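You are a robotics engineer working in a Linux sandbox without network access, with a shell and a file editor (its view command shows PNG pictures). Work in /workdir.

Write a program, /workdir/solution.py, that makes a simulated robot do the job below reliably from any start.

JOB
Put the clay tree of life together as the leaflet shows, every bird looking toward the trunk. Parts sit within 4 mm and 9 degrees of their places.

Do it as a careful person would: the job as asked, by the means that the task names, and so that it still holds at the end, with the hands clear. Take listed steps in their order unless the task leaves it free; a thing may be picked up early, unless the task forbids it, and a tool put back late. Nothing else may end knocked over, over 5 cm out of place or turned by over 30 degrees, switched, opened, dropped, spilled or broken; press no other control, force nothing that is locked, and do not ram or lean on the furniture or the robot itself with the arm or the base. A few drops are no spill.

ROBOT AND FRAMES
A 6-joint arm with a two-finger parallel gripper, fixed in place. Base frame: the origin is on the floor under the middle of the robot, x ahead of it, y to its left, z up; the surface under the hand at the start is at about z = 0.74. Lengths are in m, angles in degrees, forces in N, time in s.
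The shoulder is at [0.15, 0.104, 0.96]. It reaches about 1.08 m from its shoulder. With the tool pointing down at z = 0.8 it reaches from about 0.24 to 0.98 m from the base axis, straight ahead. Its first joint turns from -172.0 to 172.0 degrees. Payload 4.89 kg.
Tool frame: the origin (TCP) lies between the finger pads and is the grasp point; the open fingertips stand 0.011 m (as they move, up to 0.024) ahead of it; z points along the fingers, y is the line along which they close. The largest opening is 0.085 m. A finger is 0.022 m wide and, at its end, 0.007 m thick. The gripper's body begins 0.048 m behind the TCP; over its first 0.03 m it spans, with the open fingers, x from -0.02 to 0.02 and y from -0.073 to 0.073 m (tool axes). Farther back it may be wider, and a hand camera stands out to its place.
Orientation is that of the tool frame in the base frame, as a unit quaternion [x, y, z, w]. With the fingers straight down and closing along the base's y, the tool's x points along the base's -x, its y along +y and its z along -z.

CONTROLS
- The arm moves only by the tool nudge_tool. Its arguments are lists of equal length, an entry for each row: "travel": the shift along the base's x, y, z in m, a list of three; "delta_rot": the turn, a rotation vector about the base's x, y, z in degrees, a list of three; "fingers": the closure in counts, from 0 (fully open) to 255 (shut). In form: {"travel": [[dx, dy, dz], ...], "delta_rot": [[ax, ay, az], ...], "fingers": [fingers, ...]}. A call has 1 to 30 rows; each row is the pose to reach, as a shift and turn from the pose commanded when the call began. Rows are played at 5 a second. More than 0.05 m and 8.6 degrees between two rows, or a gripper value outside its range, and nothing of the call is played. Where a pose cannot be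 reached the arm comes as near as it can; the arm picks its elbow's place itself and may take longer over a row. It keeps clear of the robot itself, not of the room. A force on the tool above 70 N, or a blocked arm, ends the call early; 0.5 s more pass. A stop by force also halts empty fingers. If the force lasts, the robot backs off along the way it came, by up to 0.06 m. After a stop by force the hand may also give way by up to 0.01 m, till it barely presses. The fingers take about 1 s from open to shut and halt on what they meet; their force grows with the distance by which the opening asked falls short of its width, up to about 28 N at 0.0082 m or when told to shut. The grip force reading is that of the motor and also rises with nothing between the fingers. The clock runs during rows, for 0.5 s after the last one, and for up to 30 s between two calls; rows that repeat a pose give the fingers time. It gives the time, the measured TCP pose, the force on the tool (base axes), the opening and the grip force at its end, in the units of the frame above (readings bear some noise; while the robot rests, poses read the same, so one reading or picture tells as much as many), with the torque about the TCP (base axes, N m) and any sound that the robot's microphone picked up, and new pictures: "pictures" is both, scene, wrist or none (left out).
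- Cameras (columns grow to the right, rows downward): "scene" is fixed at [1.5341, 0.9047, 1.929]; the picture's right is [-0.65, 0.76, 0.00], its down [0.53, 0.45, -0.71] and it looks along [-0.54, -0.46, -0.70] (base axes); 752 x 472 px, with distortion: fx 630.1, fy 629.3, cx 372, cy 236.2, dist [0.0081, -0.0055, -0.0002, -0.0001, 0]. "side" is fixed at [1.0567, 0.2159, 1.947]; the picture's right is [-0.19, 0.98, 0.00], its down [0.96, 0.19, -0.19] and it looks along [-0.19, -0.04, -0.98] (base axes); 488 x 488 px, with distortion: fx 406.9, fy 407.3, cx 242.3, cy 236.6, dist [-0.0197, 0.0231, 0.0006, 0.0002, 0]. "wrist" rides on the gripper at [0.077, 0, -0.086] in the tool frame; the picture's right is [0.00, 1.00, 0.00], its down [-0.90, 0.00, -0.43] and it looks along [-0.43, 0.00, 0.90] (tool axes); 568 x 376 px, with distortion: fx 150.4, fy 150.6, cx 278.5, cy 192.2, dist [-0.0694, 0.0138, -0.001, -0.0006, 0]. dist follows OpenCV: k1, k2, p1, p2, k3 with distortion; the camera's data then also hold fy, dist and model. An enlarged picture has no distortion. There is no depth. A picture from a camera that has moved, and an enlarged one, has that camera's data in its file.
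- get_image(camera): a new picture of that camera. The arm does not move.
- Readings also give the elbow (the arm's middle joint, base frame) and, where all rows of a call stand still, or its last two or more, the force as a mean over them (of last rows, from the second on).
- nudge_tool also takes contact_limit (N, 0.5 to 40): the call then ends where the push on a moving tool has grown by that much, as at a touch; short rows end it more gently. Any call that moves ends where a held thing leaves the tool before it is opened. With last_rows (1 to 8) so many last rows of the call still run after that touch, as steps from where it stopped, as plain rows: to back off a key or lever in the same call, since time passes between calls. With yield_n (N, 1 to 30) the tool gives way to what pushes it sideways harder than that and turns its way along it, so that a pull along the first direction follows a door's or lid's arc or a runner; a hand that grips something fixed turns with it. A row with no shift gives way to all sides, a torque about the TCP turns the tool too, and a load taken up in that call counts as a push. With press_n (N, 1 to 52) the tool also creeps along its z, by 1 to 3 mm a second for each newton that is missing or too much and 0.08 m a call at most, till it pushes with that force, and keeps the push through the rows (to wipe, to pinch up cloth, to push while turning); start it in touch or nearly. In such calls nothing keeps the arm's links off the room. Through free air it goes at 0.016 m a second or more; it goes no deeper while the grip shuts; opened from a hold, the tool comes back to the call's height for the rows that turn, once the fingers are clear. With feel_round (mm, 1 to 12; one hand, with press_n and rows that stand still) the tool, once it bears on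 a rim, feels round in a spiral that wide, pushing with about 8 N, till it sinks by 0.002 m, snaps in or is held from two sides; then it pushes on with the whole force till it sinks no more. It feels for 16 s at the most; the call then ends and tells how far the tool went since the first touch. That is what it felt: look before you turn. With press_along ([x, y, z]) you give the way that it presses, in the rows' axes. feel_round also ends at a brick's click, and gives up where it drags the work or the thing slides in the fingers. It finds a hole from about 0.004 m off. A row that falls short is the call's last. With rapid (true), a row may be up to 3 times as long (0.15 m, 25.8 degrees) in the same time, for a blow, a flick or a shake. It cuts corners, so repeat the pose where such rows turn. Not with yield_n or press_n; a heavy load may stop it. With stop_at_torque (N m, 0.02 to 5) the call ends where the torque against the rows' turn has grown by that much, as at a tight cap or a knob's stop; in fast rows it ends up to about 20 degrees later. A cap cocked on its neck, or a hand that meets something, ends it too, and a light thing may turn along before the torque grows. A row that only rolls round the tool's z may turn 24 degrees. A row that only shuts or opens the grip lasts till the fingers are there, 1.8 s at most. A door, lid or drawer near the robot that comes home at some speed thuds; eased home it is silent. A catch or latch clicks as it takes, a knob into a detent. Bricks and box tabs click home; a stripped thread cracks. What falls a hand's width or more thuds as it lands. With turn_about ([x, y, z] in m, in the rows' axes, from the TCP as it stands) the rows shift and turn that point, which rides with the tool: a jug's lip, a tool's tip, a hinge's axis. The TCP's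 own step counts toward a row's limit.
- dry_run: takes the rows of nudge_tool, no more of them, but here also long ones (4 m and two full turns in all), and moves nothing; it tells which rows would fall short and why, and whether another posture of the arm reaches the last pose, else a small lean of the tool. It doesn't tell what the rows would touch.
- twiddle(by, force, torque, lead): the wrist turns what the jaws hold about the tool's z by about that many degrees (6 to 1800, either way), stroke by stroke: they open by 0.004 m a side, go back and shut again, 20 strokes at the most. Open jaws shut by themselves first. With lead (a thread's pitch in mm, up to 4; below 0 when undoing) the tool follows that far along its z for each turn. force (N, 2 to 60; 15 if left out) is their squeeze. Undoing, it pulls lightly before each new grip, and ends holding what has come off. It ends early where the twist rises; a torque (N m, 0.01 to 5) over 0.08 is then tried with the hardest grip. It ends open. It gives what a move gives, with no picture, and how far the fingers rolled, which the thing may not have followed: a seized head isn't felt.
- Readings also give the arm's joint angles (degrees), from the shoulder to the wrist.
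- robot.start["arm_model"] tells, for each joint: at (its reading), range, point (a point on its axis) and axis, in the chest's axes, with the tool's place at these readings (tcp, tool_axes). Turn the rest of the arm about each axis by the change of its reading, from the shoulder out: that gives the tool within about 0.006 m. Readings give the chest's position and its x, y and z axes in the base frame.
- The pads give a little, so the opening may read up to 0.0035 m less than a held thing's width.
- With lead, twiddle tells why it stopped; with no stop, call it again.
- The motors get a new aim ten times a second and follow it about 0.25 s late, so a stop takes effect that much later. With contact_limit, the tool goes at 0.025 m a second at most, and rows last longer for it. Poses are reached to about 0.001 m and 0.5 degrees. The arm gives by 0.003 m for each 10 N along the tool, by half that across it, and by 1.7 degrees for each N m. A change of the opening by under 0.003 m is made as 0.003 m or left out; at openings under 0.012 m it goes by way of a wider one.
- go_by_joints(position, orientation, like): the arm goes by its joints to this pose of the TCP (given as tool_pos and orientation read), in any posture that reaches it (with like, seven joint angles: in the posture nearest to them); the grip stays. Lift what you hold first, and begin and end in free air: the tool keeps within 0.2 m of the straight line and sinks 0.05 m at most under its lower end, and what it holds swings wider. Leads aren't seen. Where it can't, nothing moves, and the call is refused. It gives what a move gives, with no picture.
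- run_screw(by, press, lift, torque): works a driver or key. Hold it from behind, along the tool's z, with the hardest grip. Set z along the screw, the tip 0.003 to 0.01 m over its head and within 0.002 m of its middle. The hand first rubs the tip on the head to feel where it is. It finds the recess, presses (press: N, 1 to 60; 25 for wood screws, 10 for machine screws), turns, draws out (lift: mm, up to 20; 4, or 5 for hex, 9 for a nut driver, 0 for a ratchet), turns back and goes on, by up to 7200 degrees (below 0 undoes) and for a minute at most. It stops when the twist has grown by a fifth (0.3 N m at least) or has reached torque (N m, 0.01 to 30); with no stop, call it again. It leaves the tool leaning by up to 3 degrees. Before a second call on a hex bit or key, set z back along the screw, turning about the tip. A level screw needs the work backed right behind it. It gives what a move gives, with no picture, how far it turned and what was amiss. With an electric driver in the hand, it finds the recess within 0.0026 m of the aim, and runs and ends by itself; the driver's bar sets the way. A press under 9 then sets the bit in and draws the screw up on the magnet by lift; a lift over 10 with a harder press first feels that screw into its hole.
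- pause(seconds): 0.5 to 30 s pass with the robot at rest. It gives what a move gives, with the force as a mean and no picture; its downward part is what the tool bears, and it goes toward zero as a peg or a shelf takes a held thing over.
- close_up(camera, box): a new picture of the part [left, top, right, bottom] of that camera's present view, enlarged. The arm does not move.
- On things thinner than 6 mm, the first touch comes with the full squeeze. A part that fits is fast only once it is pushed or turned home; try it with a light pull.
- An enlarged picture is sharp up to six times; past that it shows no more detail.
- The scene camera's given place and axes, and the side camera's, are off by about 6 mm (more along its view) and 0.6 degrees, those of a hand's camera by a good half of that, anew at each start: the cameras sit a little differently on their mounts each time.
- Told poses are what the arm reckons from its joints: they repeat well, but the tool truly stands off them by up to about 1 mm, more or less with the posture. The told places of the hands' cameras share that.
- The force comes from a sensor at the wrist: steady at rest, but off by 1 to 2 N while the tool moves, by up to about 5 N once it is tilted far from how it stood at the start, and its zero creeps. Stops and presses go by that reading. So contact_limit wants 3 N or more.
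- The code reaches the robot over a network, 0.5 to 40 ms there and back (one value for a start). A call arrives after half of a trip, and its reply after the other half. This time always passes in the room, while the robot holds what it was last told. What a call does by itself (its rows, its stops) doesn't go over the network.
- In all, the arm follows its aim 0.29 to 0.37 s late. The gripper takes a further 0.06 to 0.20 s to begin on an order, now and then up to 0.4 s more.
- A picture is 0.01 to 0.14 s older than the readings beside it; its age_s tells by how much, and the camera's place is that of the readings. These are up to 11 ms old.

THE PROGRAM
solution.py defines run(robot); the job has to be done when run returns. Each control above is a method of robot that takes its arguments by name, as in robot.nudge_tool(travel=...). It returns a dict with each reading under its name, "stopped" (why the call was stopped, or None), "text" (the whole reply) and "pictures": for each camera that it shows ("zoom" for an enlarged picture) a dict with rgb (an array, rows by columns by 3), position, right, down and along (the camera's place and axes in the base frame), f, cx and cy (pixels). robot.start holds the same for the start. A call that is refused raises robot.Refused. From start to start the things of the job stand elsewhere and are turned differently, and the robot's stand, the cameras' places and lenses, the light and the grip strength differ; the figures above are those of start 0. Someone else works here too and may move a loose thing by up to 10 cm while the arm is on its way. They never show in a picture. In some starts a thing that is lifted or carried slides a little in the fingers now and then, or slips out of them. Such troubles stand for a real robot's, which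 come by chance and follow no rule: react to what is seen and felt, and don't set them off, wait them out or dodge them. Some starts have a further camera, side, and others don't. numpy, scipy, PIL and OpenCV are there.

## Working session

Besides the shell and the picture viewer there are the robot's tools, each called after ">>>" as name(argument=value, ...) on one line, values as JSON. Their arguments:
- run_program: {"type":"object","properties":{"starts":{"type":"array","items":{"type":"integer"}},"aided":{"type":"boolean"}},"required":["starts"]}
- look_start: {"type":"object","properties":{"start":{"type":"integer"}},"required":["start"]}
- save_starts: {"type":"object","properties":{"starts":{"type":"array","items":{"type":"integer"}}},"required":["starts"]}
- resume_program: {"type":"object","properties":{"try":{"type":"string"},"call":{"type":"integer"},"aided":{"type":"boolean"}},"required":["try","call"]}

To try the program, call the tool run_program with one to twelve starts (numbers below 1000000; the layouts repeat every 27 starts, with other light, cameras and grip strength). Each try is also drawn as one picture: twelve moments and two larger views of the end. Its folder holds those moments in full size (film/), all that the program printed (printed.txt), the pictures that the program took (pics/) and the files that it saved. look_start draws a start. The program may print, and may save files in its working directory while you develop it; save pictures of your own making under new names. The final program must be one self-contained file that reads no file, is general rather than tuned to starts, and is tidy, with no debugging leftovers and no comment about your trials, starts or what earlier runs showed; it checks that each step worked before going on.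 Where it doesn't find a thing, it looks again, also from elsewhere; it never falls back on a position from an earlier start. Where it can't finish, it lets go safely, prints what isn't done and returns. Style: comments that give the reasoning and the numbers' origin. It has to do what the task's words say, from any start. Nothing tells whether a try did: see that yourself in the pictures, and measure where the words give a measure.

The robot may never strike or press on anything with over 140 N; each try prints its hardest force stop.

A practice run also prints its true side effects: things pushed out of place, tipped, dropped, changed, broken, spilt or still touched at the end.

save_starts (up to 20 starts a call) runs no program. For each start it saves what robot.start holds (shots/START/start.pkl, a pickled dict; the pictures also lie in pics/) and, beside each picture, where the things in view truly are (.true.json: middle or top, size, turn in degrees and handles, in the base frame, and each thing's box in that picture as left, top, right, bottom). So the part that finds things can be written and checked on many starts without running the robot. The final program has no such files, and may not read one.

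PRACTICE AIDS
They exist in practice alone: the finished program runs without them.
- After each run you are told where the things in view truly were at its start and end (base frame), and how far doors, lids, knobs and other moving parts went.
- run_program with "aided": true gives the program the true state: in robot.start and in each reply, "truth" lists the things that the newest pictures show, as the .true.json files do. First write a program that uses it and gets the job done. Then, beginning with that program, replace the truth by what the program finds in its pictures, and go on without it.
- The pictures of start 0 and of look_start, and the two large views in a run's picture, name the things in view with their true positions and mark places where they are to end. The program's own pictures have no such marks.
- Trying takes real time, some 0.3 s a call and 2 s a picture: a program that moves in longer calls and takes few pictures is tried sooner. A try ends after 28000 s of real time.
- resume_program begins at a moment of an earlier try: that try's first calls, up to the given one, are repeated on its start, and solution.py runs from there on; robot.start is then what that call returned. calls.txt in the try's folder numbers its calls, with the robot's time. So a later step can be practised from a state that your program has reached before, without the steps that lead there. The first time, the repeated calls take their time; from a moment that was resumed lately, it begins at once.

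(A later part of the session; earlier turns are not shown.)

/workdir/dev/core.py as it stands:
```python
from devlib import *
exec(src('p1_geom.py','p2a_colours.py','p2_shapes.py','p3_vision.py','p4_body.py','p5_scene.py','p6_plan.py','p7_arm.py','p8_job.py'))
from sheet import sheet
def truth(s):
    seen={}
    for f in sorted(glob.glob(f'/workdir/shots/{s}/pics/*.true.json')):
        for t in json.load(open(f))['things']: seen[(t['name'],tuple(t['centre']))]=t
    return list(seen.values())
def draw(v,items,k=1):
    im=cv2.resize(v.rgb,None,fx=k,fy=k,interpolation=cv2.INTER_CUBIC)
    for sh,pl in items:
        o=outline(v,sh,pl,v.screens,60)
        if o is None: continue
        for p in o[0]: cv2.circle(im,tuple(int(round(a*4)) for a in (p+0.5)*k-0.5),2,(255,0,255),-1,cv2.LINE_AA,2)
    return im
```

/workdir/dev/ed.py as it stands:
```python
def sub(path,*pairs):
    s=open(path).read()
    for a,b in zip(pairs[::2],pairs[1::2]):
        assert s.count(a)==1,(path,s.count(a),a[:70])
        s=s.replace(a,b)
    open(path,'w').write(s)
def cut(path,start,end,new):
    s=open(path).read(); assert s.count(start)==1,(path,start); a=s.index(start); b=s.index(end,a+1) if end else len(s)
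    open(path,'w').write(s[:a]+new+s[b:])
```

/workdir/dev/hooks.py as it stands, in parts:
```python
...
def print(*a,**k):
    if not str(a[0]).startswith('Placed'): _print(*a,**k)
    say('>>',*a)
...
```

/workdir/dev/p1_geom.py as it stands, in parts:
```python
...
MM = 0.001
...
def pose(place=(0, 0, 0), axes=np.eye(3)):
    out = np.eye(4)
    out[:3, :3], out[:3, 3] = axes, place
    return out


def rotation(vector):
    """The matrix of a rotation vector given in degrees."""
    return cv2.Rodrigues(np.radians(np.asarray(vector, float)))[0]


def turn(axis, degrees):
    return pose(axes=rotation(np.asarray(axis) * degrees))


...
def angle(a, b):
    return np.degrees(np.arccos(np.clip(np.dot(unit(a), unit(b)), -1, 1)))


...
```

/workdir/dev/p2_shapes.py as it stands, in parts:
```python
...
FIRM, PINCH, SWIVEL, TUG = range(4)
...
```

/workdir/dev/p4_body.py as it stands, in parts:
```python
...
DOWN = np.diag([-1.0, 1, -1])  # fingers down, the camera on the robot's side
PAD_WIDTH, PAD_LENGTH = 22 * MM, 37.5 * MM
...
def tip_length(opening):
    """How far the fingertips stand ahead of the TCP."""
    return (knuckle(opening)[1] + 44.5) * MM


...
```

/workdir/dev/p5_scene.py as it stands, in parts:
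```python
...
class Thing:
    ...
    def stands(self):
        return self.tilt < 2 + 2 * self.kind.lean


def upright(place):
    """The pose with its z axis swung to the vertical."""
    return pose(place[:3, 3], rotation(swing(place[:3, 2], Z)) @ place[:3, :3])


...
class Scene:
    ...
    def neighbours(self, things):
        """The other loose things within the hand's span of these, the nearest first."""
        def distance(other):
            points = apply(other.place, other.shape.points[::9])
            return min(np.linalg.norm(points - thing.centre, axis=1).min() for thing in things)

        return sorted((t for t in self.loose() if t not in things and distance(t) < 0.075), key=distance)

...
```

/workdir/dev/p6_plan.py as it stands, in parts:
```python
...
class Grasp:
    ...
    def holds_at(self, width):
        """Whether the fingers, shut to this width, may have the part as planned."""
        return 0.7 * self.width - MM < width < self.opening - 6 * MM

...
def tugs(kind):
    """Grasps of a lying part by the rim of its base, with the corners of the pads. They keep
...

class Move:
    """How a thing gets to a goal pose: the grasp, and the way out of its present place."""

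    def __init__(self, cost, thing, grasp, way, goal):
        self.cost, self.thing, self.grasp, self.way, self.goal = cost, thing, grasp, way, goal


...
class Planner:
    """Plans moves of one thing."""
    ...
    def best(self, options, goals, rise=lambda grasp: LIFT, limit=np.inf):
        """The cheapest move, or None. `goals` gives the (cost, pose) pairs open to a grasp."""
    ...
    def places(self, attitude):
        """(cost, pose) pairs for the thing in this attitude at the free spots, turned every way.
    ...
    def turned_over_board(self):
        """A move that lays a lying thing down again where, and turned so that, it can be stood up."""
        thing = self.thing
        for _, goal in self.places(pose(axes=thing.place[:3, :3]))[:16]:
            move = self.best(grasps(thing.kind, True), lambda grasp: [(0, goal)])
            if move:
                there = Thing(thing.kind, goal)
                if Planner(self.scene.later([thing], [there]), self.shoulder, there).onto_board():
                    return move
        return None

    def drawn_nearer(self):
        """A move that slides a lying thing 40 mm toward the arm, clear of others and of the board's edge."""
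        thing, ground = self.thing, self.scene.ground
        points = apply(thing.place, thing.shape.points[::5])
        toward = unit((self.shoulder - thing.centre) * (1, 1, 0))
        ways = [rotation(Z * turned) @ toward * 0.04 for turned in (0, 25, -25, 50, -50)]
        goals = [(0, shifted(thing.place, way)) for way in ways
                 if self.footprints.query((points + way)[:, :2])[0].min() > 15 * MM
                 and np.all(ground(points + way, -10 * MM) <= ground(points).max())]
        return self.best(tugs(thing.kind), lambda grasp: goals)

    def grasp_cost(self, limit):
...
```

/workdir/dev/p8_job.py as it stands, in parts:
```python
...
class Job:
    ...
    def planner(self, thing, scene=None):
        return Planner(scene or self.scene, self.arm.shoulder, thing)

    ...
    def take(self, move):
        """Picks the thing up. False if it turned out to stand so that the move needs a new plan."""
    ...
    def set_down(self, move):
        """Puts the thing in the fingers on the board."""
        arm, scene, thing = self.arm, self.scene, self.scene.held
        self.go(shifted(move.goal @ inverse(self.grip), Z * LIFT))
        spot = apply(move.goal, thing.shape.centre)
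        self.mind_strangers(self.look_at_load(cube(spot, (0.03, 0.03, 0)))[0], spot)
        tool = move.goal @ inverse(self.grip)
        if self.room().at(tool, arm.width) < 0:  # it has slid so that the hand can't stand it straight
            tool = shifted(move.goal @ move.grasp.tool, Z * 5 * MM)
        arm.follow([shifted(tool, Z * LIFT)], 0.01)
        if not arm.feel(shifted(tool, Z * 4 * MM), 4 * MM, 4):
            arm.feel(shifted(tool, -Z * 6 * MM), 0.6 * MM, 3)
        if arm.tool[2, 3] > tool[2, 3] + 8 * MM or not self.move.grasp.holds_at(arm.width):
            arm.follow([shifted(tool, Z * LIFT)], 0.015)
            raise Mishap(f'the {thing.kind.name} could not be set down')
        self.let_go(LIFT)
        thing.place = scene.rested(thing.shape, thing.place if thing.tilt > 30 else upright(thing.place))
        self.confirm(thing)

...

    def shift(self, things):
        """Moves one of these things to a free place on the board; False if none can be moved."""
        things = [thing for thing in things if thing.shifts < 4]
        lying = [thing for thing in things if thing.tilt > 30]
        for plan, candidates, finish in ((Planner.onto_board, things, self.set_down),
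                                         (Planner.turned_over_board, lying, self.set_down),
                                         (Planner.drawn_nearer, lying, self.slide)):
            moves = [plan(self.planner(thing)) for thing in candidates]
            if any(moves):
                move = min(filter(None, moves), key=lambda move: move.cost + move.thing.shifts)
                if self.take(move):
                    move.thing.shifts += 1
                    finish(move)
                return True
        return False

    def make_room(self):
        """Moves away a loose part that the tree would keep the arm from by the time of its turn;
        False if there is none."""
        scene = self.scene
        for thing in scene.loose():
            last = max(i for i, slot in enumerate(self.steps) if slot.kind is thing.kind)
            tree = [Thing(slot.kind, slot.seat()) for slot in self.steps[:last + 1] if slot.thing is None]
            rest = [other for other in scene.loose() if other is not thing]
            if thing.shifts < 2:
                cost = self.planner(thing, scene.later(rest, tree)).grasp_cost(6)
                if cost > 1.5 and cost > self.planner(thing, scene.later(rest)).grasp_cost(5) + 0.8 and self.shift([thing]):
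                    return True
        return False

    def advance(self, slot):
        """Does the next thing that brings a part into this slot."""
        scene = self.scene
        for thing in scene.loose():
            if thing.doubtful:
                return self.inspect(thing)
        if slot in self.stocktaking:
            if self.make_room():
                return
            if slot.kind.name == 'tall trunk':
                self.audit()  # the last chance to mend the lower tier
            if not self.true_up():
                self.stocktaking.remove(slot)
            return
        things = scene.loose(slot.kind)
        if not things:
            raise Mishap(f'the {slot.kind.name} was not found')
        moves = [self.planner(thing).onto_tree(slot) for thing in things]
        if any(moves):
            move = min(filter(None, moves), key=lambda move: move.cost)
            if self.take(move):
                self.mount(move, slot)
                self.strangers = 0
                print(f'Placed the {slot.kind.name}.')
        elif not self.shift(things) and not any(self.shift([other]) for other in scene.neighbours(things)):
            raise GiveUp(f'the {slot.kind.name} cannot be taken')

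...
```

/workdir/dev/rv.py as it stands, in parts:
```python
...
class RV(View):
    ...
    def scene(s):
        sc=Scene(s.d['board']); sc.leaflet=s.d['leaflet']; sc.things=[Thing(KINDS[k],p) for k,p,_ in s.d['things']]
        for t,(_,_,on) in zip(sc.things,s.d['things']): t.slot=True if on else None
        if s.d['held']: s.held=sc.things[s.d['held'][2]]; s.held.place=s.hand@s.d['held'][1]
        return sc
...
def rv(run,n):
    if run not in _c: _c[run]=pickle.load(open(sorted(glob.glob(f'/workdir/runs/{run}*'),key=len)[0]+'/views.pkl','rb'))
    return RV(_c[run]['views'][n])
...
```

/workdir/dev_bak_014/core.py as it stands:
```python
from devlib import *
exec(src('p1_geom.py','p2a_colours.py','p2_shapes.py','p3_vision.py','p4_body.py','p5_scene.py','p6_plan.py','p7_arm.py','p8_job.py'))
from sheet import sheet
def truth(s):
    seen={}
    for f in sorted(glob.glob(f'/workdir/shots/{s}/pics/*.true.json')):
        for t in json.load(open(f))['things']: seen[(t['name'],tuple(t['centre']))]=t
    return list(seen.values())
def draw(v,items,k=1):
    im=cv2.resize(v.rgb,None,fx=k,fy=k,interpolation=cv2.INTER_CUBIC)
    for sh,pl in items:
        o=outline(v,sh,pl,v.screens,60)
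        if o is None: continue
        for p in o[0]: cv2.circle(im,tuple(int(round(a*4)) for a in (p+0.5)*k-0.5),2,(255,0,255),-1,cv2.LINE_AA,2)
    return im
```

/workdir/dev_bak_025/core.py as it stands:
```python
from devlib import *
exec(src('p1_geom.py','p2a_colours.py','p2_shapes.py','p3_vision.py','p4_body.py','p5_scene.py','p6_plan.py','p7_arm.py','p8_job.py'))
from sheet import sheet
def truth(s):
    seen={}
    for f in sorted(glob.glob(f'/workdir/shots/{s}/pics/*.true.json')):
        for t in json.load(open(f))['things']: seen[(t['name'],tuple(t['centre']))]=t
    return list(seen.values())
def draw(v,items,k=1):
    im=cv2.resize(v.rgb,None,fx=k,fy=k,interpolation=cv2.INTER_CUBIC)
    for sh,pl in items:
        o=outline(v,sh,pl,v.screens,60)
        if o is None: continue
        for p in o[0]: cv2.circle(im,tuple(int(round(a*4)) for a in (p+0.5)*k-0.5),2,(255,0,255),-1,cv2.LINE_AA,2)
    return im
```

>>> run_program(starts=[44,45,46,47,48,49,50,51])

```text
start 44: the program ran to its end; ended at 1320 s after 677 calls; force stops 0; side effects: none; picture: runs/027_start44/film.png
truly, at the start (base frame, m): tree foot middle [0.628, 0.325, 0.781], turned 90.0 degrees; short trunk piece middle [0.817, 0.445, 0.783], turned 168.0 degrees; long bough middle [0.546, 0.07, 0.775], turned 90.0 degrees; clay flower middle [0.62, 0.181, 0.774], turned -120.0 degrees; clay bird middle [0.803, 0.037, 0.772], turned 12.0 degrees; candle cup middle [0.606, 0.063, 0.767], turned -151.0 degrees; short candle middle [0.753, 0.28, 0.785], turned 90.0 degrees; clay flower middle [0.652, 0.015, 0.774], turned 98.0 degrees; clay bird middle [0.623, -0.034, 0.772], turned 162.0 degrees; candle cup middle [0.756, 0.099, 0.767], turned -85.0 degrees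; short candle middle [0.753, 0.37, 0.785], turned 90.0 degrees; tall trunk piece middle [0.771, 0.191, 0.791], turned -59.0 degrees; short bough middle [0.66, 0.562, 0.775], turned -102.0 degrees; clay flower middle [0.579, 0.679, 0.774], turned -177.0 degrees; clay bird middle [0.743, 0.467, 0.772], turned -111.0 degrees; clay flower middle [0.763, 0.601, 0.774], turned 76.0 degrees
truly, at the end (base frame, m): tree foot middle [0.628, 0.325, 0.781], turned 90.0 degrees; short trunk piece middle [0.628, 0.325, 0.825], turned 90.0 degrees; long bough middle [0.628, 0.325, 0.862], turned 90.0 degrees; clay flower middle [0.628, 0.278, 0.885], turned -90.0 degrees; clay bird middle [0.628, 0.233, 0.883], turned 90.0 degrees; candle cup middle [0.628, 0.19, 0.878], turned -62.0 degrees; short candle middle [0.628, 0.19, 0.911], turned -180.0 degrees; clay flower middle [0.628, 0.373, 0.885], turned 90.0 degrees; clay bird middle [0.629, 0.418, 0.883], turned -90.0 degrees; candle cup middle [0.628, 0.461, 0.878], turned -17.0 degrees; short candle middle [0.628, 0.461, 0.911], turned 136.0 degrees; tall trunk piece middle [0.628, 0.325, 0.908], turned -90.0 degrees; short bough middle [0.628, 0.325, 0.954], turned -90.0 degrees; clay flower middle [0.628, 0.371, 0.977], turned 90.0 degrees; clay bird middle [0.628, 0.415, 0.975], turned -90.0 degrees; clay flower middle [0.628, 0.279, 0.977], turned 90.0 degrees
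INJECTED drop of long bough at (0.625,0.314,0.895) share 0.88
Looking again: injected slip.
INJECTED drop of cup at (0.689,0.313,0.935) share 0.56
Looking again: injected slip.
INJECTED drop of orange flower at (0.764,0.055,0.894) share 0.36
Looking again: injected slip.
The tree is complete.

start 45: the program ran to its end; ended at 1248 s after 630 calls; force stops 0; side effects: none; picture: runs/027_start45/film.png
truly, at the start (base frame, m): tree foot middle [0.628, 0.275, 0.781], turned 90.0 degrees; short trunk piece middle [0.818, 0.415, 0.783], turned -166.0 degrees; long bough middle [0.506, -0.071, 0.775], turned 9.0 degrees; clay flower middle [0.537, 0.118, 0.774], turned 87.0 degrees; clay bird middle [0.742, 0.106, 0.772], turned 34.0 degrees; candle cup middle [0.519, 0.021, 0.767], turned -33.0 degrees; short candle middle [0.753, 0.23, 0.785], turned 90.0 degrees; clay flower middle [0.718, -0.096, 0.774], turned -145.0 degrees; clay bird middle [0.692, -0.049, 0.772], turned -167.0 degrees; candle cup middle [0.67, 0.477, 0.767], turned 142.0 degrees; short candle middle [0.753, 0.32, 0.785], turned 90.0 degrees; tall trunk piece middle [0.75, 0.605, 0.791], turned 34.0 degrees; short bough middle [0.546, 0.5, 0.775], turned 90.0 degrees; clay flower middle [0.528, 0.298, 0.774], turned 81.0 degrees; clay bird middle [0.612, 0.637, 0.772], turned 127.0 degrees; clay flower middle [0.679, 0.686, 0.774], turned 80.0 degrees
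truly, at the end (base frame, m): tree foot middle [0.628, 0.275, 0.781], turned 90.0 degrees; short trunk piece middle [0.628, 0.275, 0.825], turned 90.0 degrees; long bough middle [0.628, 0.275, 0.862], turned 90.0 degrees; clay flower middle [0.628, 0.323, 0.885], turned 90.0 degrees; clay bird middle [0.628, 0.183, 0.883], turned 90.0 degrees; candle cup middle [0.629, 0.141, 0.878], turned 64.0 degrees; short candle middle [0.629, 0.141, 0.911], turned 103.0 degrees; clay flower middle [0.628, 0.228, 0.885], turned -90.0 degrees; clay bird middle [0.627, 0.368, 0.883], turned -90.0 degrees; candle cup middle [0.627, 0.41, 0.878], turned 55.0 degrees; short candle middle [0.628, 0.411, 0.911], turned -149.0 degrees; tall trunk piece middle [0.628, 0.275, 0.908], turned 90.0 degrees; short bough middle [0.628, 0.275, 0.954], turned 90.0 degrees; clay flower middle [0.628, 0.229, 0.977], turned 90.0 degrees; clay bird middle [0.627, 0.185, 0.975], turned 90.0 degrees; clay flower middle [0.628, 0.321, 0.977], turned 90.0 degrees
INJECTED foot belief shift (-10.9,69.2,0.0)
Looking again: the foot is no longer where it was.
INJECTED drop of orange flower at (0.637,0.340,1.004) share 0.86
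Looking again: injected slip.
INJECTED drop of white bird at (0.629,0.365,1.008) share 1.0
Looking again: injected slip.
INJECTED drop of candle at (0.664,0.135,0.982) share 0.69
Looking again: injected slip.
The tree is complete.

start 46: the program ran to its end; ended at 1156 s after 604 calls; force stops 0; side effects: none; picture: runs/027_start46/film.png
truly, at the start (base frame, m): tree foot middle [0.79, 0.147, 0.781], turned 90.0 degrees; short trunk piece middle [0.861, -0.113, 0.783], turned 17.0 degrees; long bough middle [0.707, -0.107, 0.775], turned 90.0 degrees; clay flower middle [0.964, -0.02, 0.774], turned -23.0 degrees; clay bird middle [0.803, -0.043, 0.772], turned -108.0 degrees; candle cup middle [0.95, 0.258, 0.767], turned -35.0 degrees; short candle middle [0.915, 0.101, 0.785], turned 90.0 degrees; clay flower middle [0.872, -0.226, 0.774], turned -62.0 degrees; clay bird middle [0.828, -0.173, 0.772], turned 110.0 degrees; candle cup middle [0.95, 0.325, 0.767], turned -72.0 degrees; short candle middle [0.916, 0.191, 0.785], turned 90.0 degrees; tall trunk piece middle [0.966, 0.106, 0.791], turned 117.0 degrees; short bough middle [0.71, 0.373, 0.775], turned 90.0 degrees; clay flower middle [0.953, 0.434, 0.774], turned -160.0 degrees; clay bird middle [0.773, 0.335, 0.772], turned -3.0 degrees; clay flower middle [0.695, 0.514, 0.774], turned -4.0 degrees
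truly, at the end (base frame, m): tree foot middle [0.79, 0.147, 0.781], turned 90.0 degrees; short trunk piece middle [0.791, 0.147, 0.825], turned 89.0 degrees; long bough middle [0.791, 0.148, 0.862], turned 90.0 degrees; clay flower middle [0.791, 0.195, 0.885], turned -90.0 degrees; clay bird middle [0.792, 0.24, 0.883], turned -90.0 degrees; candle cup middle [0.79, 0.012, 0.878], turned 34.0 degrees; short candle middle [0.79, 0.012, 0.911], turned 95.0 degrees; clay flower middle [0.79, 0.1, 0.885], turned -90.0 degrees; clay bird middle [0.79, 0.055, 0.883], turned 89.0 degrees; candle cup middle [0.792, 0.282, 0.878], turned -39.0 degrees; short candle middle [0.792, 0.282, 0.911], turned -107.0 degrees; tall trunk piece middle [0.791, 0.147, 0.908], turned 89.0 degrees; short bough middle [0.791, 0.147, 0.954], turned 89.0 degrees; clay flower middle [0.791, 0.193, 0.977], turned -91.0 degrees; clay bird middle [0.792, 0.237, 0.975], turned -91.0 degrees; clay flower middle [0.79, 0.101, 0.977], turned 89.0 degrees
INJECTED drop of short trunk at (0.790,0.147,0.849) share 1.0
Looking again: injected slip.
INJECTED drop of orange flower at (0.773,-0.011,0.979) share 0.51
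Looking again: injected slip.
Looking again: the white bird has slid too far in the fingers.
INJECTED drop of candle at (0.789,0.012,0.930) share 1.0
Looking again: injected slip.
All parts are on, but these may not sit right: blue bird.

start 47: the program ran to its end; ended at 1242 s after 632 calls; force stops 0; side effects: none; picture: runs/027_start47/film.png
truly, at the start (base frame, m): tree foot middle [0.637, 0.233, 0.781], turned 90.0 degrees; short trunk piece middle [0.78, 0.346, 0.783], turned -89.0 degrees; long bough middle [0.556, -0.023, 0.775], turned 90.0 degrees; clay flower middle [0.703, 0.014, 0.774], turned -105.0 degrees; clay bird middle [0.81, 0.019, 0.772], turned 109.0 degrees; candle cup middle [0.789, 0.13, 0.767], turned -163.0 degrees; short candle middle [0.762, 0.188, 0.785], turned 90.0 degrees; clay flower middle [0.678, -0.137, 0.774], turned 153.0 degrees; clay bird middle [0.611, -0.065, 0.772], turned -94.0 degrees; candle cup middle [0.809, 0.08, 0.767], turned -13.0 degrees; short candle middle [0.762, 0.278, 0.785], turned 90.0 degrees; tall trunk piece middle [0.61, 0.124, 0.791], turned -33.0 degrees; short bough middle [0.56, 0.624, 0.775], turned 85.0 degrees; clay flower middle [0.814, 0.435, 0.774], turned 37.0 degrees; clay bird middle [0.63, 0.463, 0.772], turned 73.0 degrees; clay flower middle [0.866, 0.356, 0.754], turned -2.0 degrees
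truly, at the end (base frame, m): tree foot middle [0.637, 0.233, 0.781], turned 90.0 degrees; short trunk piece middle [0.638, 0.232, 0.825], turned -90.0 degrees; long bough middle [0.638, 0.232, 0.862], turned 91.0 degrees; clay flower middle [0.638, 0.185, 0.885], turned -90.0 degrees; clay bird middle [0.637, 0.325, 0.883], turned -89.0 degrees; candle cup middle [0.639, 0.097, 0.878], turned -76.0 degrees; short candle middle [0.639, 0.097, 0.911], turned 104.0 degrees; clay flower middle [0.638, 0.28, 0.885], turned 90.0 degrees; clay bird middle [0.639, 0.14, 0.883], turned 90.0 degrees; candle cup middle [0.637, 0.368, 0.878], turned -102.0 degrees; short candle middle [0.637, 0.368, 0.911], turned 121.0 degrees; tall trunk piece middle [0.638, 0.232, 0.908], turned -90.0 degrees; short bough middle [0.638, 0.232, 0.954], turned 90.0 degrees; clay flower middle [0.638, 0.186, 0.977], turned 90.0 degrees; clay bird middle [0.637, 0.322, 0.975], turned -90.0 degrees; clay flower middle [0.637, 0.278, 0.977], turned 90.0 degrees
INJECTED drop of short trunk at (0.711,0.280,0.851) share 0.54
Looking again: injected slip.
INJECTED drop of blue bird at (0.650,0.134,0.912) share 0.85
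Looking again: injected slip.
INJECTED drop of white bird at (0.615,0.195,1.045) share 0.75
Looking again: injected slip.
The tree is complete.

start 48: the program ran to its end; ended at 1299 s after 686 calls; force stops 0; side effects: none; picture: runs/027_start48/film.png
truly, at the start (base frame, m): tree foot middle [0.728, 0.175, 0.781], turned 90.0 degrees; short trunk piece middle [0.776, 0.009, 0.783], turned 82.0 degrees; long bough middle [0.646, -0.08, 0.775], turned 90.0 degrees; clay flower middle [0.615, 0.11, 0.774], turned -86.0 degrees; clay bird middle [0.947, 0.177, 0.76], turned -66.0 degrees; candle cup middle [0.883, 0.05, 0.767], turned -13.0 degrees; short candle middle [0.853, 0.13, 0.785], turned 90.0 degrees; clay flower middle [0.809, -0.152, 0.774], turned -37.0 degrees; clay bird middle [0.858, -0.097, 0.772], turned -46.0 degrees; candle cup middle [0.823, 0.527, 0.767], turned 65.0 degrees; short candle middle [0.853, 0.22, 0.785], turned 90.0 degrees; tall trunk piece middle [0.833, 0.349, 0.791], turned 96.0 degrees; short bough middle [0.646, 0.4, 0.775], turned 90.0 degrees; clay flower middle [0.755, 0.35, 0.774], turned -126.0 degrees; clay bird middle [0.915, 0.344, 0.772], turned -63.0 degrees; clay flower middle [0.897, 0.406, 0.774], turned 17.0 degrees
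truly, at the end (base frame, m): tree foot middle [0.728, 0.175, 0.781], turned 90.0 degrees; short trunk piece middle [0.728, 0.175, 0.825], turned 90.0 degrees; long bough middle [0.728, 0.175, 0.862], turned 90.0 degrees; clay flower middle [0.728, 0.223, 0.885], turned -90.0 degrees; clay bird middle [0.727, 0.267, 0.883], turned -90.0 degrees; candle cup middle [0.728, 0.04, 0.878], turned 39.0 degrees; short candle middle [0.728, 0.039, 0.911], turned 102.0 degrees; clay flower middle [0.728, 0.127, 0.885], turned 90.0 degrees; clay bird middle [0.728, 0.083, 0.883], turned 92.0 degrees; candle cup middle [0.727, 0.31, 0.878], turned -9.0 degrees; short candle middle [0.727, 0.31, 0.911], turned 149.0 degrees; tall trunk piece middle [0.727, 0.175, 0.908], turned 90.0 degrees; short bough middle [0.727, 0.175, 0.954], turned 89.0 degrees; clay flower middle [0.726, 0.129, 0.977], turned -90.0 degrees; clay bird middle [0.728, 0.266, 0.975], turned -91.0 degrees; clay flower middle [0.727, 0.221, 0.977], turned -90.0 degrees
Looking again: the short trunk is no longer where it was.
INJECTED drop of pink flower at (0.729,0.223,0.917) share 1.0
Looking again: injected slip.
INJECTED drop of blue bird at (0.727,0.266,0.916) share 1.0
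Looking again: injected slip.
INJECTED drop of white bird at (0.726,0.084,1.007) share 1.0
Looking again: injected slip.
The tree is complete.

start 49: the program ran to its end; ended at 996 s after 533 calls; force stops 0; side effects: none; picture: runs/027_start49/film.png
truly, at the start (base frame, m): tree foot middle [0.682, 0.232, 0.781], turned 92.0 degrees; short trunk piece middle [0.74, -0.031, 0.783], turned 54.0 degrees; long bough middle [0.606, -0.025, 0.775], turned 92.0 degrees; clay flower middle [0.57, 0.258, 0.774], turned 30.0 degrees; clay bird middle [0.871, 0.015, 0.772], turned -120.0 degrees; candle cup middle [0.878, 0.193, 0.767], turned -84.0 degrees; short candle middle [0.808, 0.19, 0.785], turned 92.0 degrees; clay flower middle [0.787, -0.064, 0.774], turned 94.0 degrees; clay bird middle [0.755, -0.121, 0.772], turned 54.0 degrees; candle cup middle [0.732, 0.416, 0.767], turned -107.0 degrees; short candle middle [0.805, 0.28, 0.785], turned 92.0 degrees; tall trunk piece middle [0.664, 0.387, 0.791], turned -134.0 degrees; short bough middle [0.593, 0.455, 0.775], turned 92.0 degrees; clay flower middle [0.845, 0.343, 0.774], turned -2.0 degrees; clay bird middle [0.83, 0.456, 0.772], turned -18.0 degrees; clay flower middle [0.837, 0.548, 0.774], turned -54.0 degrees
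truly, at the end (base frame, m): tree foot middle [0.682, 0.232, 0.781], turned 92.0 degrees; short trunk piece middle [0.682, 0.232, 0.825], turned 91.0 degrees; long bough middle [0.682, 0.232, 0.862], turned 91.0 degrees; clay flower middle [0.682, 0.184, 0.885], turned 91.0 degrees; clay bird middle [0.68, 0.324, 0.883], turned -89.0 degrees; candle cup middle [0.684, 0.097, 0.878], turned -7.0 degrees; short candle middle [0.679, 0.367, 0.911], turned 151.0 degrees; clay flower middle [0.681, 0.28, 0.885], turned 91.0 degrees; clay bird middle [0.683, 0.14, 0.883], turned 91.0 degrees; candle cup middle [0.679, 0.367, 0.878], turned 130.0 degrees; short candle middle [0.684, 0.097, 0.911], turned 17.0 degrees; tall trunk piece middle [0.682, 0.232, 0.908], turned -89.0 degrees; short bough middle [0.682, 0.232, 0.954], turned 91.0 degrees; clay flower middle [0.681, 0.278, 0.977], turned -86.0 degrees; clay bird middle [0.684, 0.142, 0.975], turned 91.0 degrees; clay flower middle [0.683, 0.186, 0.977], turned -89.0 degrees
INJECTED drop of blue bird at (0.679,0.324,0.915) share 1.0
Looking again: injected slip.
Looking again: the cup is no longer where it was.
INJECTED drop of orange flower at (0.682,0.278,1.008) share 1.0
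Looking again: injected slip.
INJECTED drop of candle at (0.719,0.116,1.019) share 0.68
Looking again: injected slip.
The tree is complete.

start 50: the program ran to its end; ended at 381 s after 195 calls; force stops 0; side effects: none; picture: runs/027_start50/film.png
truly, at the start (base frame, m): tree foot middle [0.63, 0.18, 0.781], turned 89.0 degrees; short trunk piece middle [0.805, 0.061, 0.783], turned 55.0 degrees; long bough middle [0.543, -0.073, 0.775], turned 89.0 degrees; clay flower middle [0.794, 0.245, 0.774], turned 12.0 degrees; clay bird middle [0.518, 0.11, 0.772], turned 13.0 degrees; candle cup middle [0.523, 0.258, 0.767], turned 127.0 degrees; short candle middle [0.754, 0.133, 0.785], turned 89.0 degrees; clay flower middle [0.627, -0.163, 0.774], turned 125.0 degrees; clay bird middle [0.601, -0.099, 0.772], turned -53.0 degrees; candle cup middle [0.78, 0.472, 0.767], turned -18.0 degrees; short candle middle [0.756, 0.223, 0.785], turned 89.0 degrees; tall trunk piece middle [0.552, 0.364, 0.791], turned 6.0 degrees; short bough middle [0.702, 0.578, 0.775], turned 160.0 degrees; clay flower middle [0.689, 0.484, 0.774], turned -150.0 degrees; clay bird middle [0.562, 0.575, 0.772], turned -54.0 degrees; clay flower middle [0.711, 0.315, 0.774], turned 174.0 degrees
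truly, at the end (base frame, m): tree foot middle [0.63, 0.18, 0.781], turned 89.0 degrees; short trunk piece middle [0.63, 0.18, 0.825], turned 89.0 degrees; long bough middle [0.63, 0.18, 0.862], turned 89.0 degrees; clay flower middle [0.631, 0.228, 0.885], turned -91.0 degrees; clay bird middle [0.49, 0.106, 0.758], turned 122.0 degrees; candle cup middle [0.523, 0.258, 0.767], turned 127.0 degrees; short candle middle [0.754, 0.133, 0.785], turned 89.0 degrees; clay flower middle [0.629, 0.132, 0.885], turned -91.0 degrees; clay bird middle [0.628, 0.088, 0.883], turned 89.0 degrees; candle cup middle [0.78, 0.472, 0.767], turned -18.0 degrees; short candle middle [0.756, 0.223, 0.785], turned 89.0 degrees; tall trunk piece middle [0.552, 0.364, 0.791], turned 6.0 degrees; short bough middle [0.702, 0.578, 0.775], turned 160.0 degrees; clay flower middle [0.689, 0.484, 0.774], turned -150.0 degrees; clay bird middle [0.562, 0.575, 0.772], turned -54.0 degrees; clay flower middle [0.711, 0.315, 0.774], turned 174.0 degrees
INJECTED drop of blue bird at (0.519,0.108,0.862) share 0.17
Looking again: injected slip.
Stopped because the blue bird cannot be taken. Not placed: blue bird, cup, cup, tall trunk, short bough, orange flower, orange flower, white bird, white bird, sun, candle, candle.

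start 51: the program ran to its end; ended at 338 s after 178 calls; force stops 0; side effects: none; picture: runs/027_start51/film.png
truly, at the start (base frame, m): tree foot middle [0.64, 0.333, 0.781], turned 89.0 degrees; short trunk piece middle [0.672, 0.487, 0.783], turned 126.0 degrees; long bough middle [0.528, 0.073, 0.775], turned 89.0 degrees; clay flower middle [0.84, 0.18, 0.774], turned 151.0 degrees; clay bird middle [0.763, 0.15, 0.772], turned -5.0 degrees; candle cup middle [0.813, 0.102, 0.767], turned -28.0 degrees; short candle middle [0.764, 0.285, 0.785], turned 89.0 degrees; clay flower middle [0.776, -0.015, 0.774], turned -43.0 degrees; clay bird middle [0.652, 0.006, 0.772], turned -120.0 degrees; candle cup middle [0.6, 0.47, 0.767], turned 67.0 degrees; short candle middle [0.766, 0.375, 0.785], turned 89.0 degrees; tall trunk piece middle [0.671, 0.594, 0.791], turned 20.0 degrees; short bough middle [0.535, 0.487, 0.775], turned -87.0 degrees; clay flower middle [0.611, 0.573, 0.774], turned -102.0 degrees; clay bird middle [0.695, 0.66, 0.772], turned -167.0 degrees; clay flower middle [0.605, 0.697, 0.774], turned 114.0 degrees
truly, at the end (base frame, m): tree foot middle [0.64, 0.333, 0.781], turned 89.0 degrees; short trunk piece middle [0.64, 0.333, 0.825], turned -91.0 degrees; long bough middle [0.575, 0.25, 0.771], turned 100.0 degrees; clay flower middle [0.84, 0.18, 0.774], turned 151.0 degrees; clay bird middle [0.763, 0.15, 0.772], turned -5.0 degrees; candle cup middle [0.813, 0.102, 0.767], turned -28.0 degrees; short candle middle [0.764, 0.285, 0.785], turned 89.0 degrees; clay flower middle [0.776, -0.015, 0.774], turned -43.0 degrees; clay bird middle [0.652, 0.006, 0.772], turned -120.0 degrees; candle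 cup middle [0.6, 0.47, 0.767], turned 67.0 degrees; short candle middle [0.766, 0.375, 0.785], turned 89.0 degrees; tall trunk piece middle [0.671, 0.594, 0.791], turned 20.0 degrees; short bough middle [0.535, 0.487, 0.775], turned -89.0 degrees; clay flower middle [0.611, 0.573, 0.774], turned -102.0 degrees; clay bird middle [0.735, 0.071, 0.772], turned 165.0 degrees; clay flower middle [0.605, 0.697, 0.774], turned 114.0 degrees
INJECTED foot belief shift (-12.3,-29.9,0.0)
Looking again: the foot is no longer where it was.
INJECTED drop of long bough at (0.619,0.242,0.897) share 0.65
Looking again: injected slip.
Stopped because the long bough cannot be taken. Not placed: long bough, pink flower, pink flower, blue bird, blue bird, cup, cup, tall trunk, short bough, orange flower, orange flower, white bird, white bird, sun, candle, candle.
```

```bash
cd /workdir/dev; export OMP_NUM_THREADS=1 OPENBLAS_NUM_THREADS=1; tail -12 ../runs/027_start50/log.txt | cut -c1-250; echo; tail -14 ../runs/027_start51/log.txt | cut -c1-250; echo; grep -n -B8 -A12 "slid too far" ../runs/027_start46/log.txt | cut -c1-330; tail -4 ../runs/027_start46/log.txt | cut -c1-500; python rv.py 3 027_start50:-1,-2,-4 027_start51:-1,-2,-4 027_start46:-1,-2,-2r
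```

```text
[ 342]    confirm v42 (-0.2,-0.3,0.1)(0.1,-0.1,-0.5) [1.35, 1.35] 
[ 352]    shut 18.0 F(-0.4,-0.3,0.9)
[ 352]    near v43 0.92/493 (-0.1,-0.2,-0.1)(0.0,0.1,-0.1)
[ 362]    load v44 (-0.0,-0.3,0.0)(0.1,0.1,0.1) 0.98/426 0.98/424 0.98/424 w 18.0
[ 362]    refit long bough v44 0.98/241 seat moved (-0.1,-0.3,0.1)(0.0,0.0,0.1) twist 0.6
[ 370]    feel from (0.2,0.3,15.2) to (-0.3,0.1,-0.2) F(-0.7,0.3,1.0) 
[ 370]    is_on v45 True gap -1.2 0.94/274 0.15/301
[ 370]    straighten 0.9mm 0.54 -> 0.54 
[ 374]    refit blue bird v46 0.99/464 moved (0.2,0.1,1.2)(-0.1,-0.1,-0.1) off (0.1,0.5,-0.0)(0.0,-0.0,-0.0) twist 0.5
[ 374] >> Placed the blue bird.
[ 374] >> Stopped because the blue bird cannot be taken. Not placed: blue bird, cup, cup, tall trunk, short bough, orange flower, orange flower, white bird, white bird, sun, candle, candle.
[ 381] cpu 64.643730987

[ 247]    refit short trunk v35 0.88/440 moved (-0.1,0.0,0.4)(-0.1,0.2,0.0) off (0.2,-0.1,-0.0)(-0.0,0.0,179.9) twist -0.1
[ 247] >> Placed the short trunk.
[ 247] TAKE long bough at (0.528,0.072,0.776) tilt 0 cost 0.1 az 0 pitch 0 w 12 manner 0 way 90 to (0.641,0.333,0.840)
[ 250]    confirm v36 (-0.0,-0.3,0.0)(0.0,0.0,-0.0) [1.36] 
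[ 260]    shut 12.0 F(-0.8,0.6,0.4)
[ 260]    near v37 0.92/437 (0.2,-0.1,0.0)(0.1,-0.0,-0.0)
[ 266] INJECT drop (0.619,0.242,0.897)
[ 269] >> Looking again: injected slip.
[ 270]    shut 0.0 F(-0.8,0.2,0.6)
[ 294] AUDIT v43 []  []
[ 294] survey v43 long bough(0.575,0.250,0.771)127? MISSING []
[ 315] inspect v45 long bough (0.9,0.2,0.2)(-0.2,-0.1,0.0) tilt 127 
[ 315] >> Stopped because the long bough cannot be taken. Not placed: long bough, pink flower, pink flower, blue bird, blue bird, cup, cup, tall trunk, short bough, orange flower, orange flower, white bird, white bird, sun, candle, candle.
[ 338] cpu 62.828375547

175-[ 848]    refit white bird v100 0.98/454 moved (0.2,0.4,1.3)(0.2,0.0,-0.4) off (0.3,0.5,-0.0)(0.0,-0.0,-0.3) twist -0.9
176-[ 848] >> Placed the white bird.
177-[ 848] TAKE white bird at (0.773,0.335,0.772) tilt 0 cost 1.8 az 180 pitch 20 w 18 manner 0 way 90 to (0.793,0.237,0.955)
178-[ 854]    confirm v101 (0.1,0.0,0.3)(-0.1,-0.1,-0.2) [1.24, 0.49] 
179-[ 864]    shut 18.0 F(-0.5,0.6,1.3)
180-[ 864]    near v102 0.88/448 (-0.0,-0.3,0.1)(-0.1,-0.2,-0.1)
181-[ 871]    load v103 (-3.3,0.9,6.1)(2.2,-3.1,-0.3) 0.22/400 0.31/443 0.45/439 w 17.6
182-[ 871]    refit short bough v103 1.00/371 seat moved (-0.4,1.0,0.0)(-0.0,0.0,-0.7) twist -1.3
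183:[ 871] >> Looking again: the white bird has slid too far in the fingers.
184-[ 873]    shut 17.6 F(-0.6,0.2,1.5)
185-[ 898] AUDIT v109 [] pink flow 0.99/324 0.9mm 0.5d; pink flow 0.97/317 0.9mm 0.1d; blue bird 0.79/308 0.9mm 0.3d; blue bird 0.82/296 1.2mm 0.3d; cup 0.91/533 0.9mm 0.4d; cup 0.98/501 1.0mm 0.5d; orange fl 0.92/468 0.4mm 0.1d; orange fl 0.98/457 0.5mm 0.1d; white bir 0.91/446 0.5mm 0.1d ['twist -0.2', 'twist -1.0']
186-[ 898] survey v109  MISSING []
187-[ 906]    load v110 (-0.8,-0.4,0.0)(-1.1,2.0,0.4) 0.73/433 0.67/443 0.80/423 w 17.6
188-[ 916]    feel from (-0.2,-0.2,10.4) to (-0.4,-0.4,6.6) F(-0.5,0.8,1.9) stopped in row 10: the force on the tool changed by as much 
189-[ 920]    confirm v111 (-0.7,-0.9,-0.1)(0.0,-0.0,0.8) [1.36, 0.63] 
190-[ 920] TAKE white bird at (0.746,-0.193,0.772) tilt 0 cost 0.1 az 0 pitch 0 w 18 manner 0 way 90 to (0.793,0.237,0.955)
191-[ 931]    confirm v112 (-0.2,0.3,0.0)(0.0,0.0,-0.1) [1.36, 0.63] 
192-[ 941]    shut 18.0 F(-0.8,0.2,1.1)
193-[ 941]    near v113 0.91/486 (-0.1,-0.1,-0.1)(0.1,0.1,0.0)
194-[ 951]    load v114 (-0.1,0.1,9.8)(0.1,2.4,0.2) 0.16/421 0.57/366 0.32/468 w 17.6
195-[ 951]    refit short bough v114 0.97/203 seat moved (-0.3,-0.0,0.0)(-0.0,0.0,-0.1) twist -1.1
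[1142] >> Placed the candle.
[1153] AUDIT v139 [<<run_path>.Slot object at 0x7fb61ef8f200>] pink flow 0.93/255 1.5mm 0.9d; pink flow 0.91/202 2.3mm 0.3d; blue bird 0.81/273 1.5mm 0.3d; blue bird 0.76/208 4.2mm 3.5d BAD; orange fl 0.94/393 1.0mm 0.3d; orange fl 0.96/320 1.1mm 0.6d; white bir 0.85/376 1.0mm 0.4d; white bir 0.89/284 1.3mm 0.3d; sun 0.97/665 0.8mm 0.1d; candle 0.79/211 1.4mm 0.7d; candle 1.00/158 1.1mm 0.4d ['twist 0.4', 'twist 0.0']
[1153] >> All parts are on, but these may not sit right: blue bird.
[1153] cpu 134.872711078
```

View /tmp/m.png

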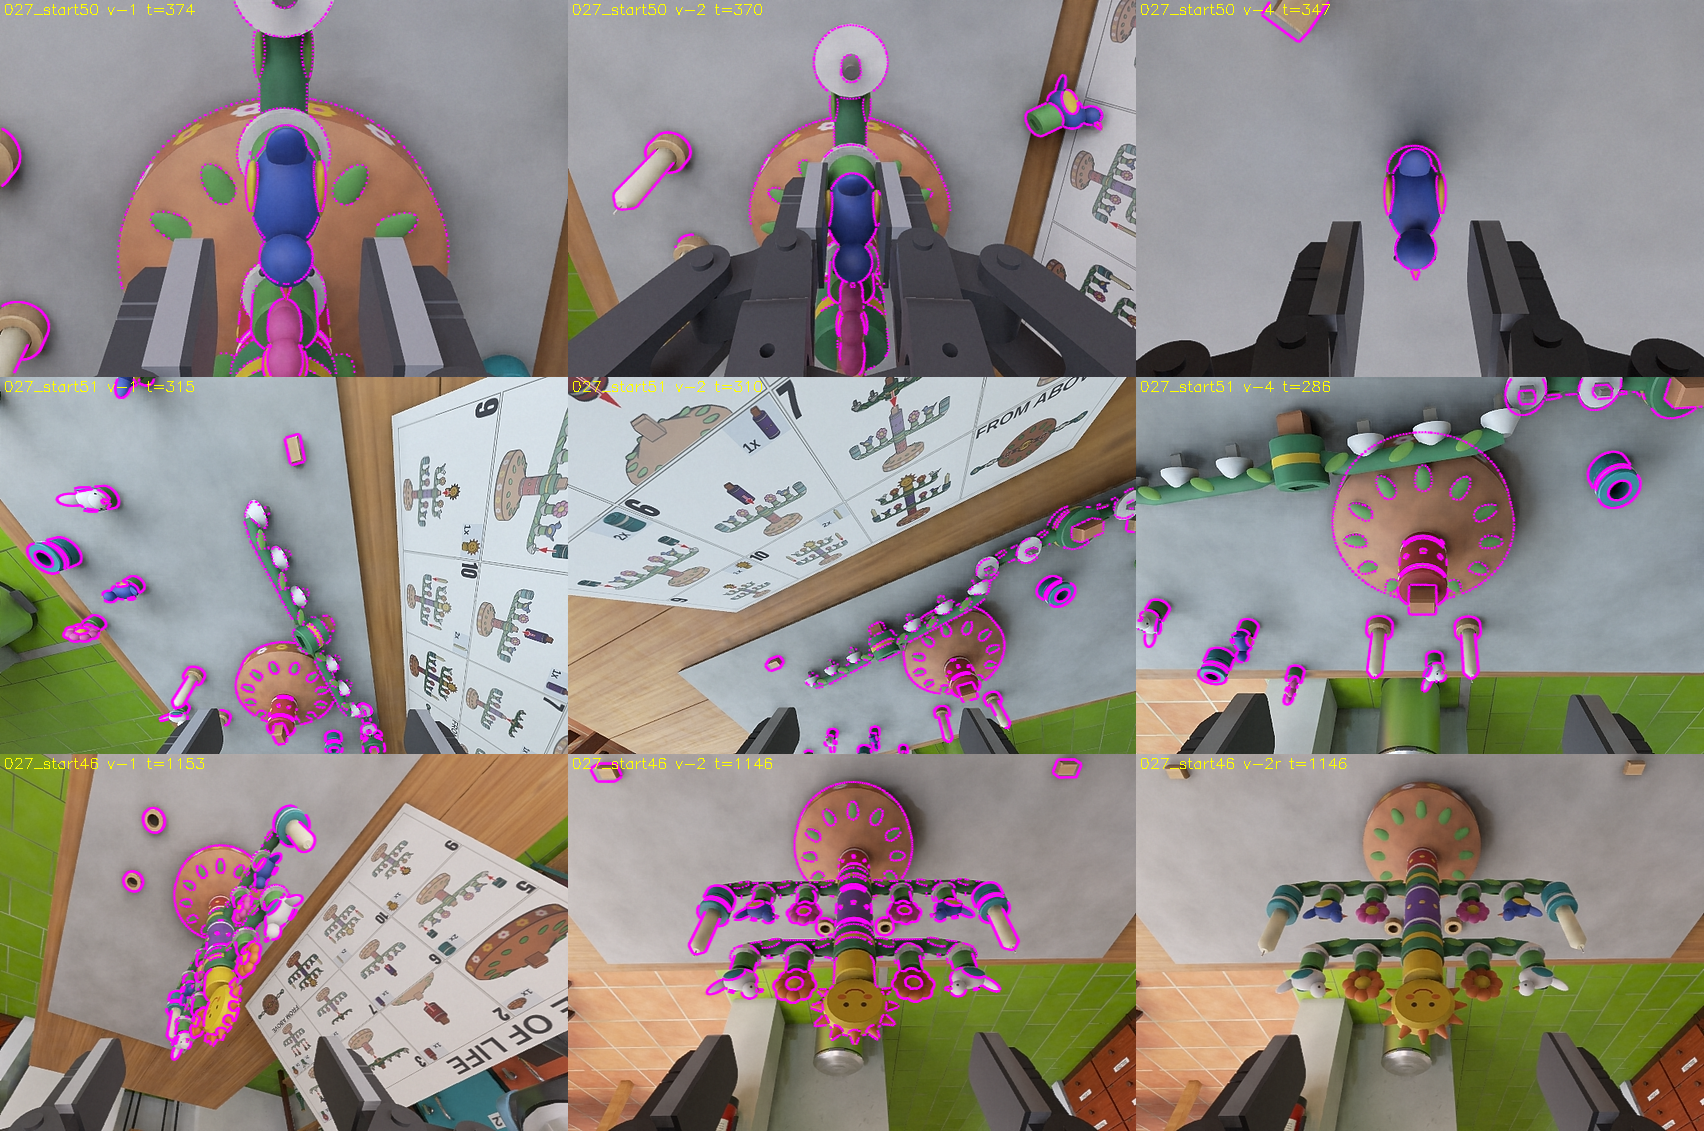

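```bash
cd /workdir/dev; cp -r /workdir/dev /workdir/dev_bak_027; export OMP_NUM_THREADS=1 OPENBLAS_NUM_THREADS=1; python - <<'E'
from ed import *
sub('p6_plan.py',"""class Move:
""","""class Snatch(Grasp):
    \"\"\"A pinch that takes no heed of the part's axes.\"\"\"

    def __init__(self, shape, tool, width, cost):
        self.shape, self.tool, self.width, self.cost = shape, tool, width, cost
        self.manner, self.azimuth, self.pitch = PINCH, 0, 0


def snatches(thing):
    \"\"\"Grasps from about above of a part that has fallen anyhow, the best first: wherever the
    pads meet it face on, and at two spots so nearly opposite that friction holds it.\"\"\"
    shape, found = thing.shape, []
    leans = [(0, 0)] + list(itertools.product((12, 24, 36, 48), range(0, 360, 30)))
    for (lean, toward), roll in itertools.product(leans, range(0, 180, 10)):
        axes = thing.place[:3, :3].T @ rotation(rotation(Z * toward) @ Y * lean) @ rotation(Z * roll) @ DOWN
        points = (shape.points - shape.centre) @ axes / MM
        for aside, tips in itertools.product(range(-48, 49, 8), (-3, 3, 9)):
            swept = points[(abs(points[:, 0] - aside) < PAD_WIDTH / MM / 2) & (points[:, 2] < tips)]
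            if len(swept) < 30:
                continue
            left, right = (swept[side * swept[:, 1] > (side * swept[:, 1]).max() - 0.5].mean(0) for side in (-1, 1))
            width, middle = right[1] - left[1], (left + right) / 2
            if (8 < width < 70 and angle(right - left, Y) < 12 and max(left[2], right[2]) < tips - 3
                    and abs(middle[0] - aside) < 7):
                tcp = np.array([aside * MM, middle[1] * MM, tips * MM - tip_length(width * MM)])
                found += [Snatch(shape, pose(shape.centre + axes @ tcp, axes) @ turn(Z, back), width * MM,
                                 (lean + abs(middle[0]) + angle(right - left, Y)) / 30) for back in (0, 180)]
    return sorted(found, key=lambda grasp: grasp.cost)


class Move:
""",
"""        thing = self.thing
        for _, goal in self.places(pose(axes=thing.place[:3, :3]))[:16]:
""","""        thing = self.thing
        for _, goal in self.places(pose(axes=thing.place[:3, :3]))[:16 if thing.lies else 0]:
""",
"""        return self.best(tugs(thing.kind), lambda grasp: goals)
""","""        return self.best(tugs(thing.kind), lambda grasp: goals) if thing.lies else None

    def snatched_away(self):
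        \"\"\"A move that gets the thing, by any grasp at all, to a free spot.\"\"\"
        goals = self.places(pose(axes=self.thing.place[:3, :3]))
        return self.best(snatches(self.thing), lambda grasp: goals)
""")
sub('p5_scene.py',"""        return self.tilt < 2 + 2 * self.kind.lean
""","""        return self.tilt < 2 + 2 * self.kind.lean

    @property
    def lies(self):
        return self.tilt > 30
""")
cut('p8_job.py',"    def shift(self, things):","    def make_room(self):",'''    def shift(self, things, plans=(Planner.onto_board, Planner.turned_over_board, Planner.drawn_nearer)):
        """Moves one of these things to a better place, by the first plan that suits; False if none does."""
        for plan in plans:
            moves = [plan(self.planner(thing)) for thing in things if thing.shifts < 4]
            if any(moves):
                move = min(filter(None, moves), key=lambda move: move.cost + move.thing.shifts)
                if self.take(move):
                    move.thing.shifts += 1
                    (self.slide if move.grasp.manner == TUG else self.set_down)(move)
                return True
        return False

''')
sub('p8_job.py',"""        elif not self.shift(things) and not any(self.shift([other]) for other in scene.neighbours(things)):
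""","""        elif not (self.shift(things) or any(self.shift([other]) for other in scene.neighbours(things))
                  or self.shift(things, [Planner.snatched_away])):
""",
"""        if arm.tool[2, 3] > tool[2, 3] + 8 * MM or not self.move.grasp.holds_at(arm.width):
""","""        early = (40 if isinstance(move.grasp, Snatch) else 8) * MM  # a snatched part may hang askew
        if arm.tool[2, 3] > tool[2, 3] + early or not move.grasp.holds_at(arm.width):
""",
"thing.place if thing.tilt > 30 else upright(thing.place)","thing.place if thing.lies else upright(thing.place)")
E
cat t_audit.py; cat > t_x.py <<'E'
from rv import *
import time
for run,name in (('027_start50','blue bird'),('027_start51','long bough')):
    v=rv(run,-1); sc=v.scene(); sh=np.array([0.06,0,0.96])
    calls=open(f'/workdir/runs/{run}/calls.txt').read()[:0]
    t=[t for t in sc.things if t.kind.name==name and not t.slot][0]
    t0=time.time(); S=snatches(t); print(name,len(S),time.time()-t0)
    for sh in ([0.06,0,0.96],[0.15,0.104,0.96]):
        t0=time.time(); m=Planner(sc,np.array(sh),t).snatched_away()
        print(m and (m.cost,m.grasp.width,m.way,np.round(t.place@m.grasp.tool,3),m.goal[:3,3]),time.time()-t0)
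E
python t_x.py
```

```text
from rv import *
import types
def job_from(v):
    J=Job.__new__(Job); sc=v.scene(); J.scene=sc; J.root=Slot('foot',None,0,0,0); J.steps=leaflet_steps(J.root)
    for t in sc.things: t.place=pose(t.place[:3,3],Rotation.from_matrix(t.place[:3,:3]).as_matrix())
    J.register(J.root,sc.foot)
    for s,i in zip(J.steps,v.d['slots']):
        if i is not None: J.register(s,sc.things[i])
    return J
if __name__=='__main__':
  for a in sys.argv[1:]:
    run,n=a.split(':'); n=int(n); vs=[rv(run,n-1),rv(run,n)]; J=job_from(vs[0]); J.views_of_tree=lambda:vs
    print(a,[s.kind.name for s in J.audit()],J.due() and J.due().kind.name)
    sc=J.scene
    for s in J.steps:
        t=s.thing
        if t and not any(o.parent is s and o.thing for o in J.steps):
            f=fit(t.shape,t.place,vs,sc.shapes(t),(4,2,1),info=trust(2,2)); off=inverse(s.seat())@f.place
            cl=[Clues(v,sc.screens()) for v in vs]
            def mer(p): return fit(t.shape,p,vs,sc.shapes(t),(2,),info=trust(1,2)).agreement+colour_match(t.shape,p,cl,1.5*MM)[0]/2
            print(f'   {t.kind.name:14s} {f.agreement:.2f}/{f.count} {np.linalg.norm(off[:3,3])*1000:.1f}mm {angle(off[:3,2],Z):.1f}d  merit {mer(t.place):.2f}  elsewhere',*[f'{mer(t.place@pose(d)):.2f}' for d in ((0,0.03,0),(0,-0.03,0),(0,0,0.012),(0,0,0.005))])
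blue bird 1150 0.8718559741973877
(np.float64(1.3964509095648001), np.float64(0.03391604624248158), array([0.   , 0.   , 0.102]), array([[-0.857,  0.505, -0.104,  0.501],
       [ 0.484,  0.857,  0.18 ,  0.102],
       [ 0.18 ,  0.104, -0.978,  0.777],
       [ 0.   ,  0.   ,  0.   ,  1.   ]]), array([ 0.64281906, -0.09309981,  0.77480773])) 2.1629140377044678
None 1.6863012313842773
long bough 2010 2.103891372680664
(np.float64(0.23740329035678143), np.float64(0.0453380600424211), array([0.  , 0.  , 0.09]), array([[-0.5  , -0.866,  0.   ,  0.584],
       [-0.866,  0.5  , -0.   ,  0.255],
       [-0.   ,  0.   , -1.   ,  0.79 ],
       [ 0.   ,  0.   ,  0.   ,  1.   ]]), array([ 0.56363504, -0.01991233,  0.78555425])) 2.3759899139404297
(np.float64(0.21550553393993693), np.float64(0.0453380600424211), array([0.  , 0.  , 0.09]), array([[-0.5  , -0.866,  0.   ,  0.584],
       [-0.866,  0.5  , -0.   ,  0.255],
       [-0.   ,  0.   , -1.   ,  0.79 ],
       [ 0.   ,  0.   ,  0.   ,  1.   ]]), array([0.82051973, 0.45612028, 0.78550872])) 2.389735698699951
```

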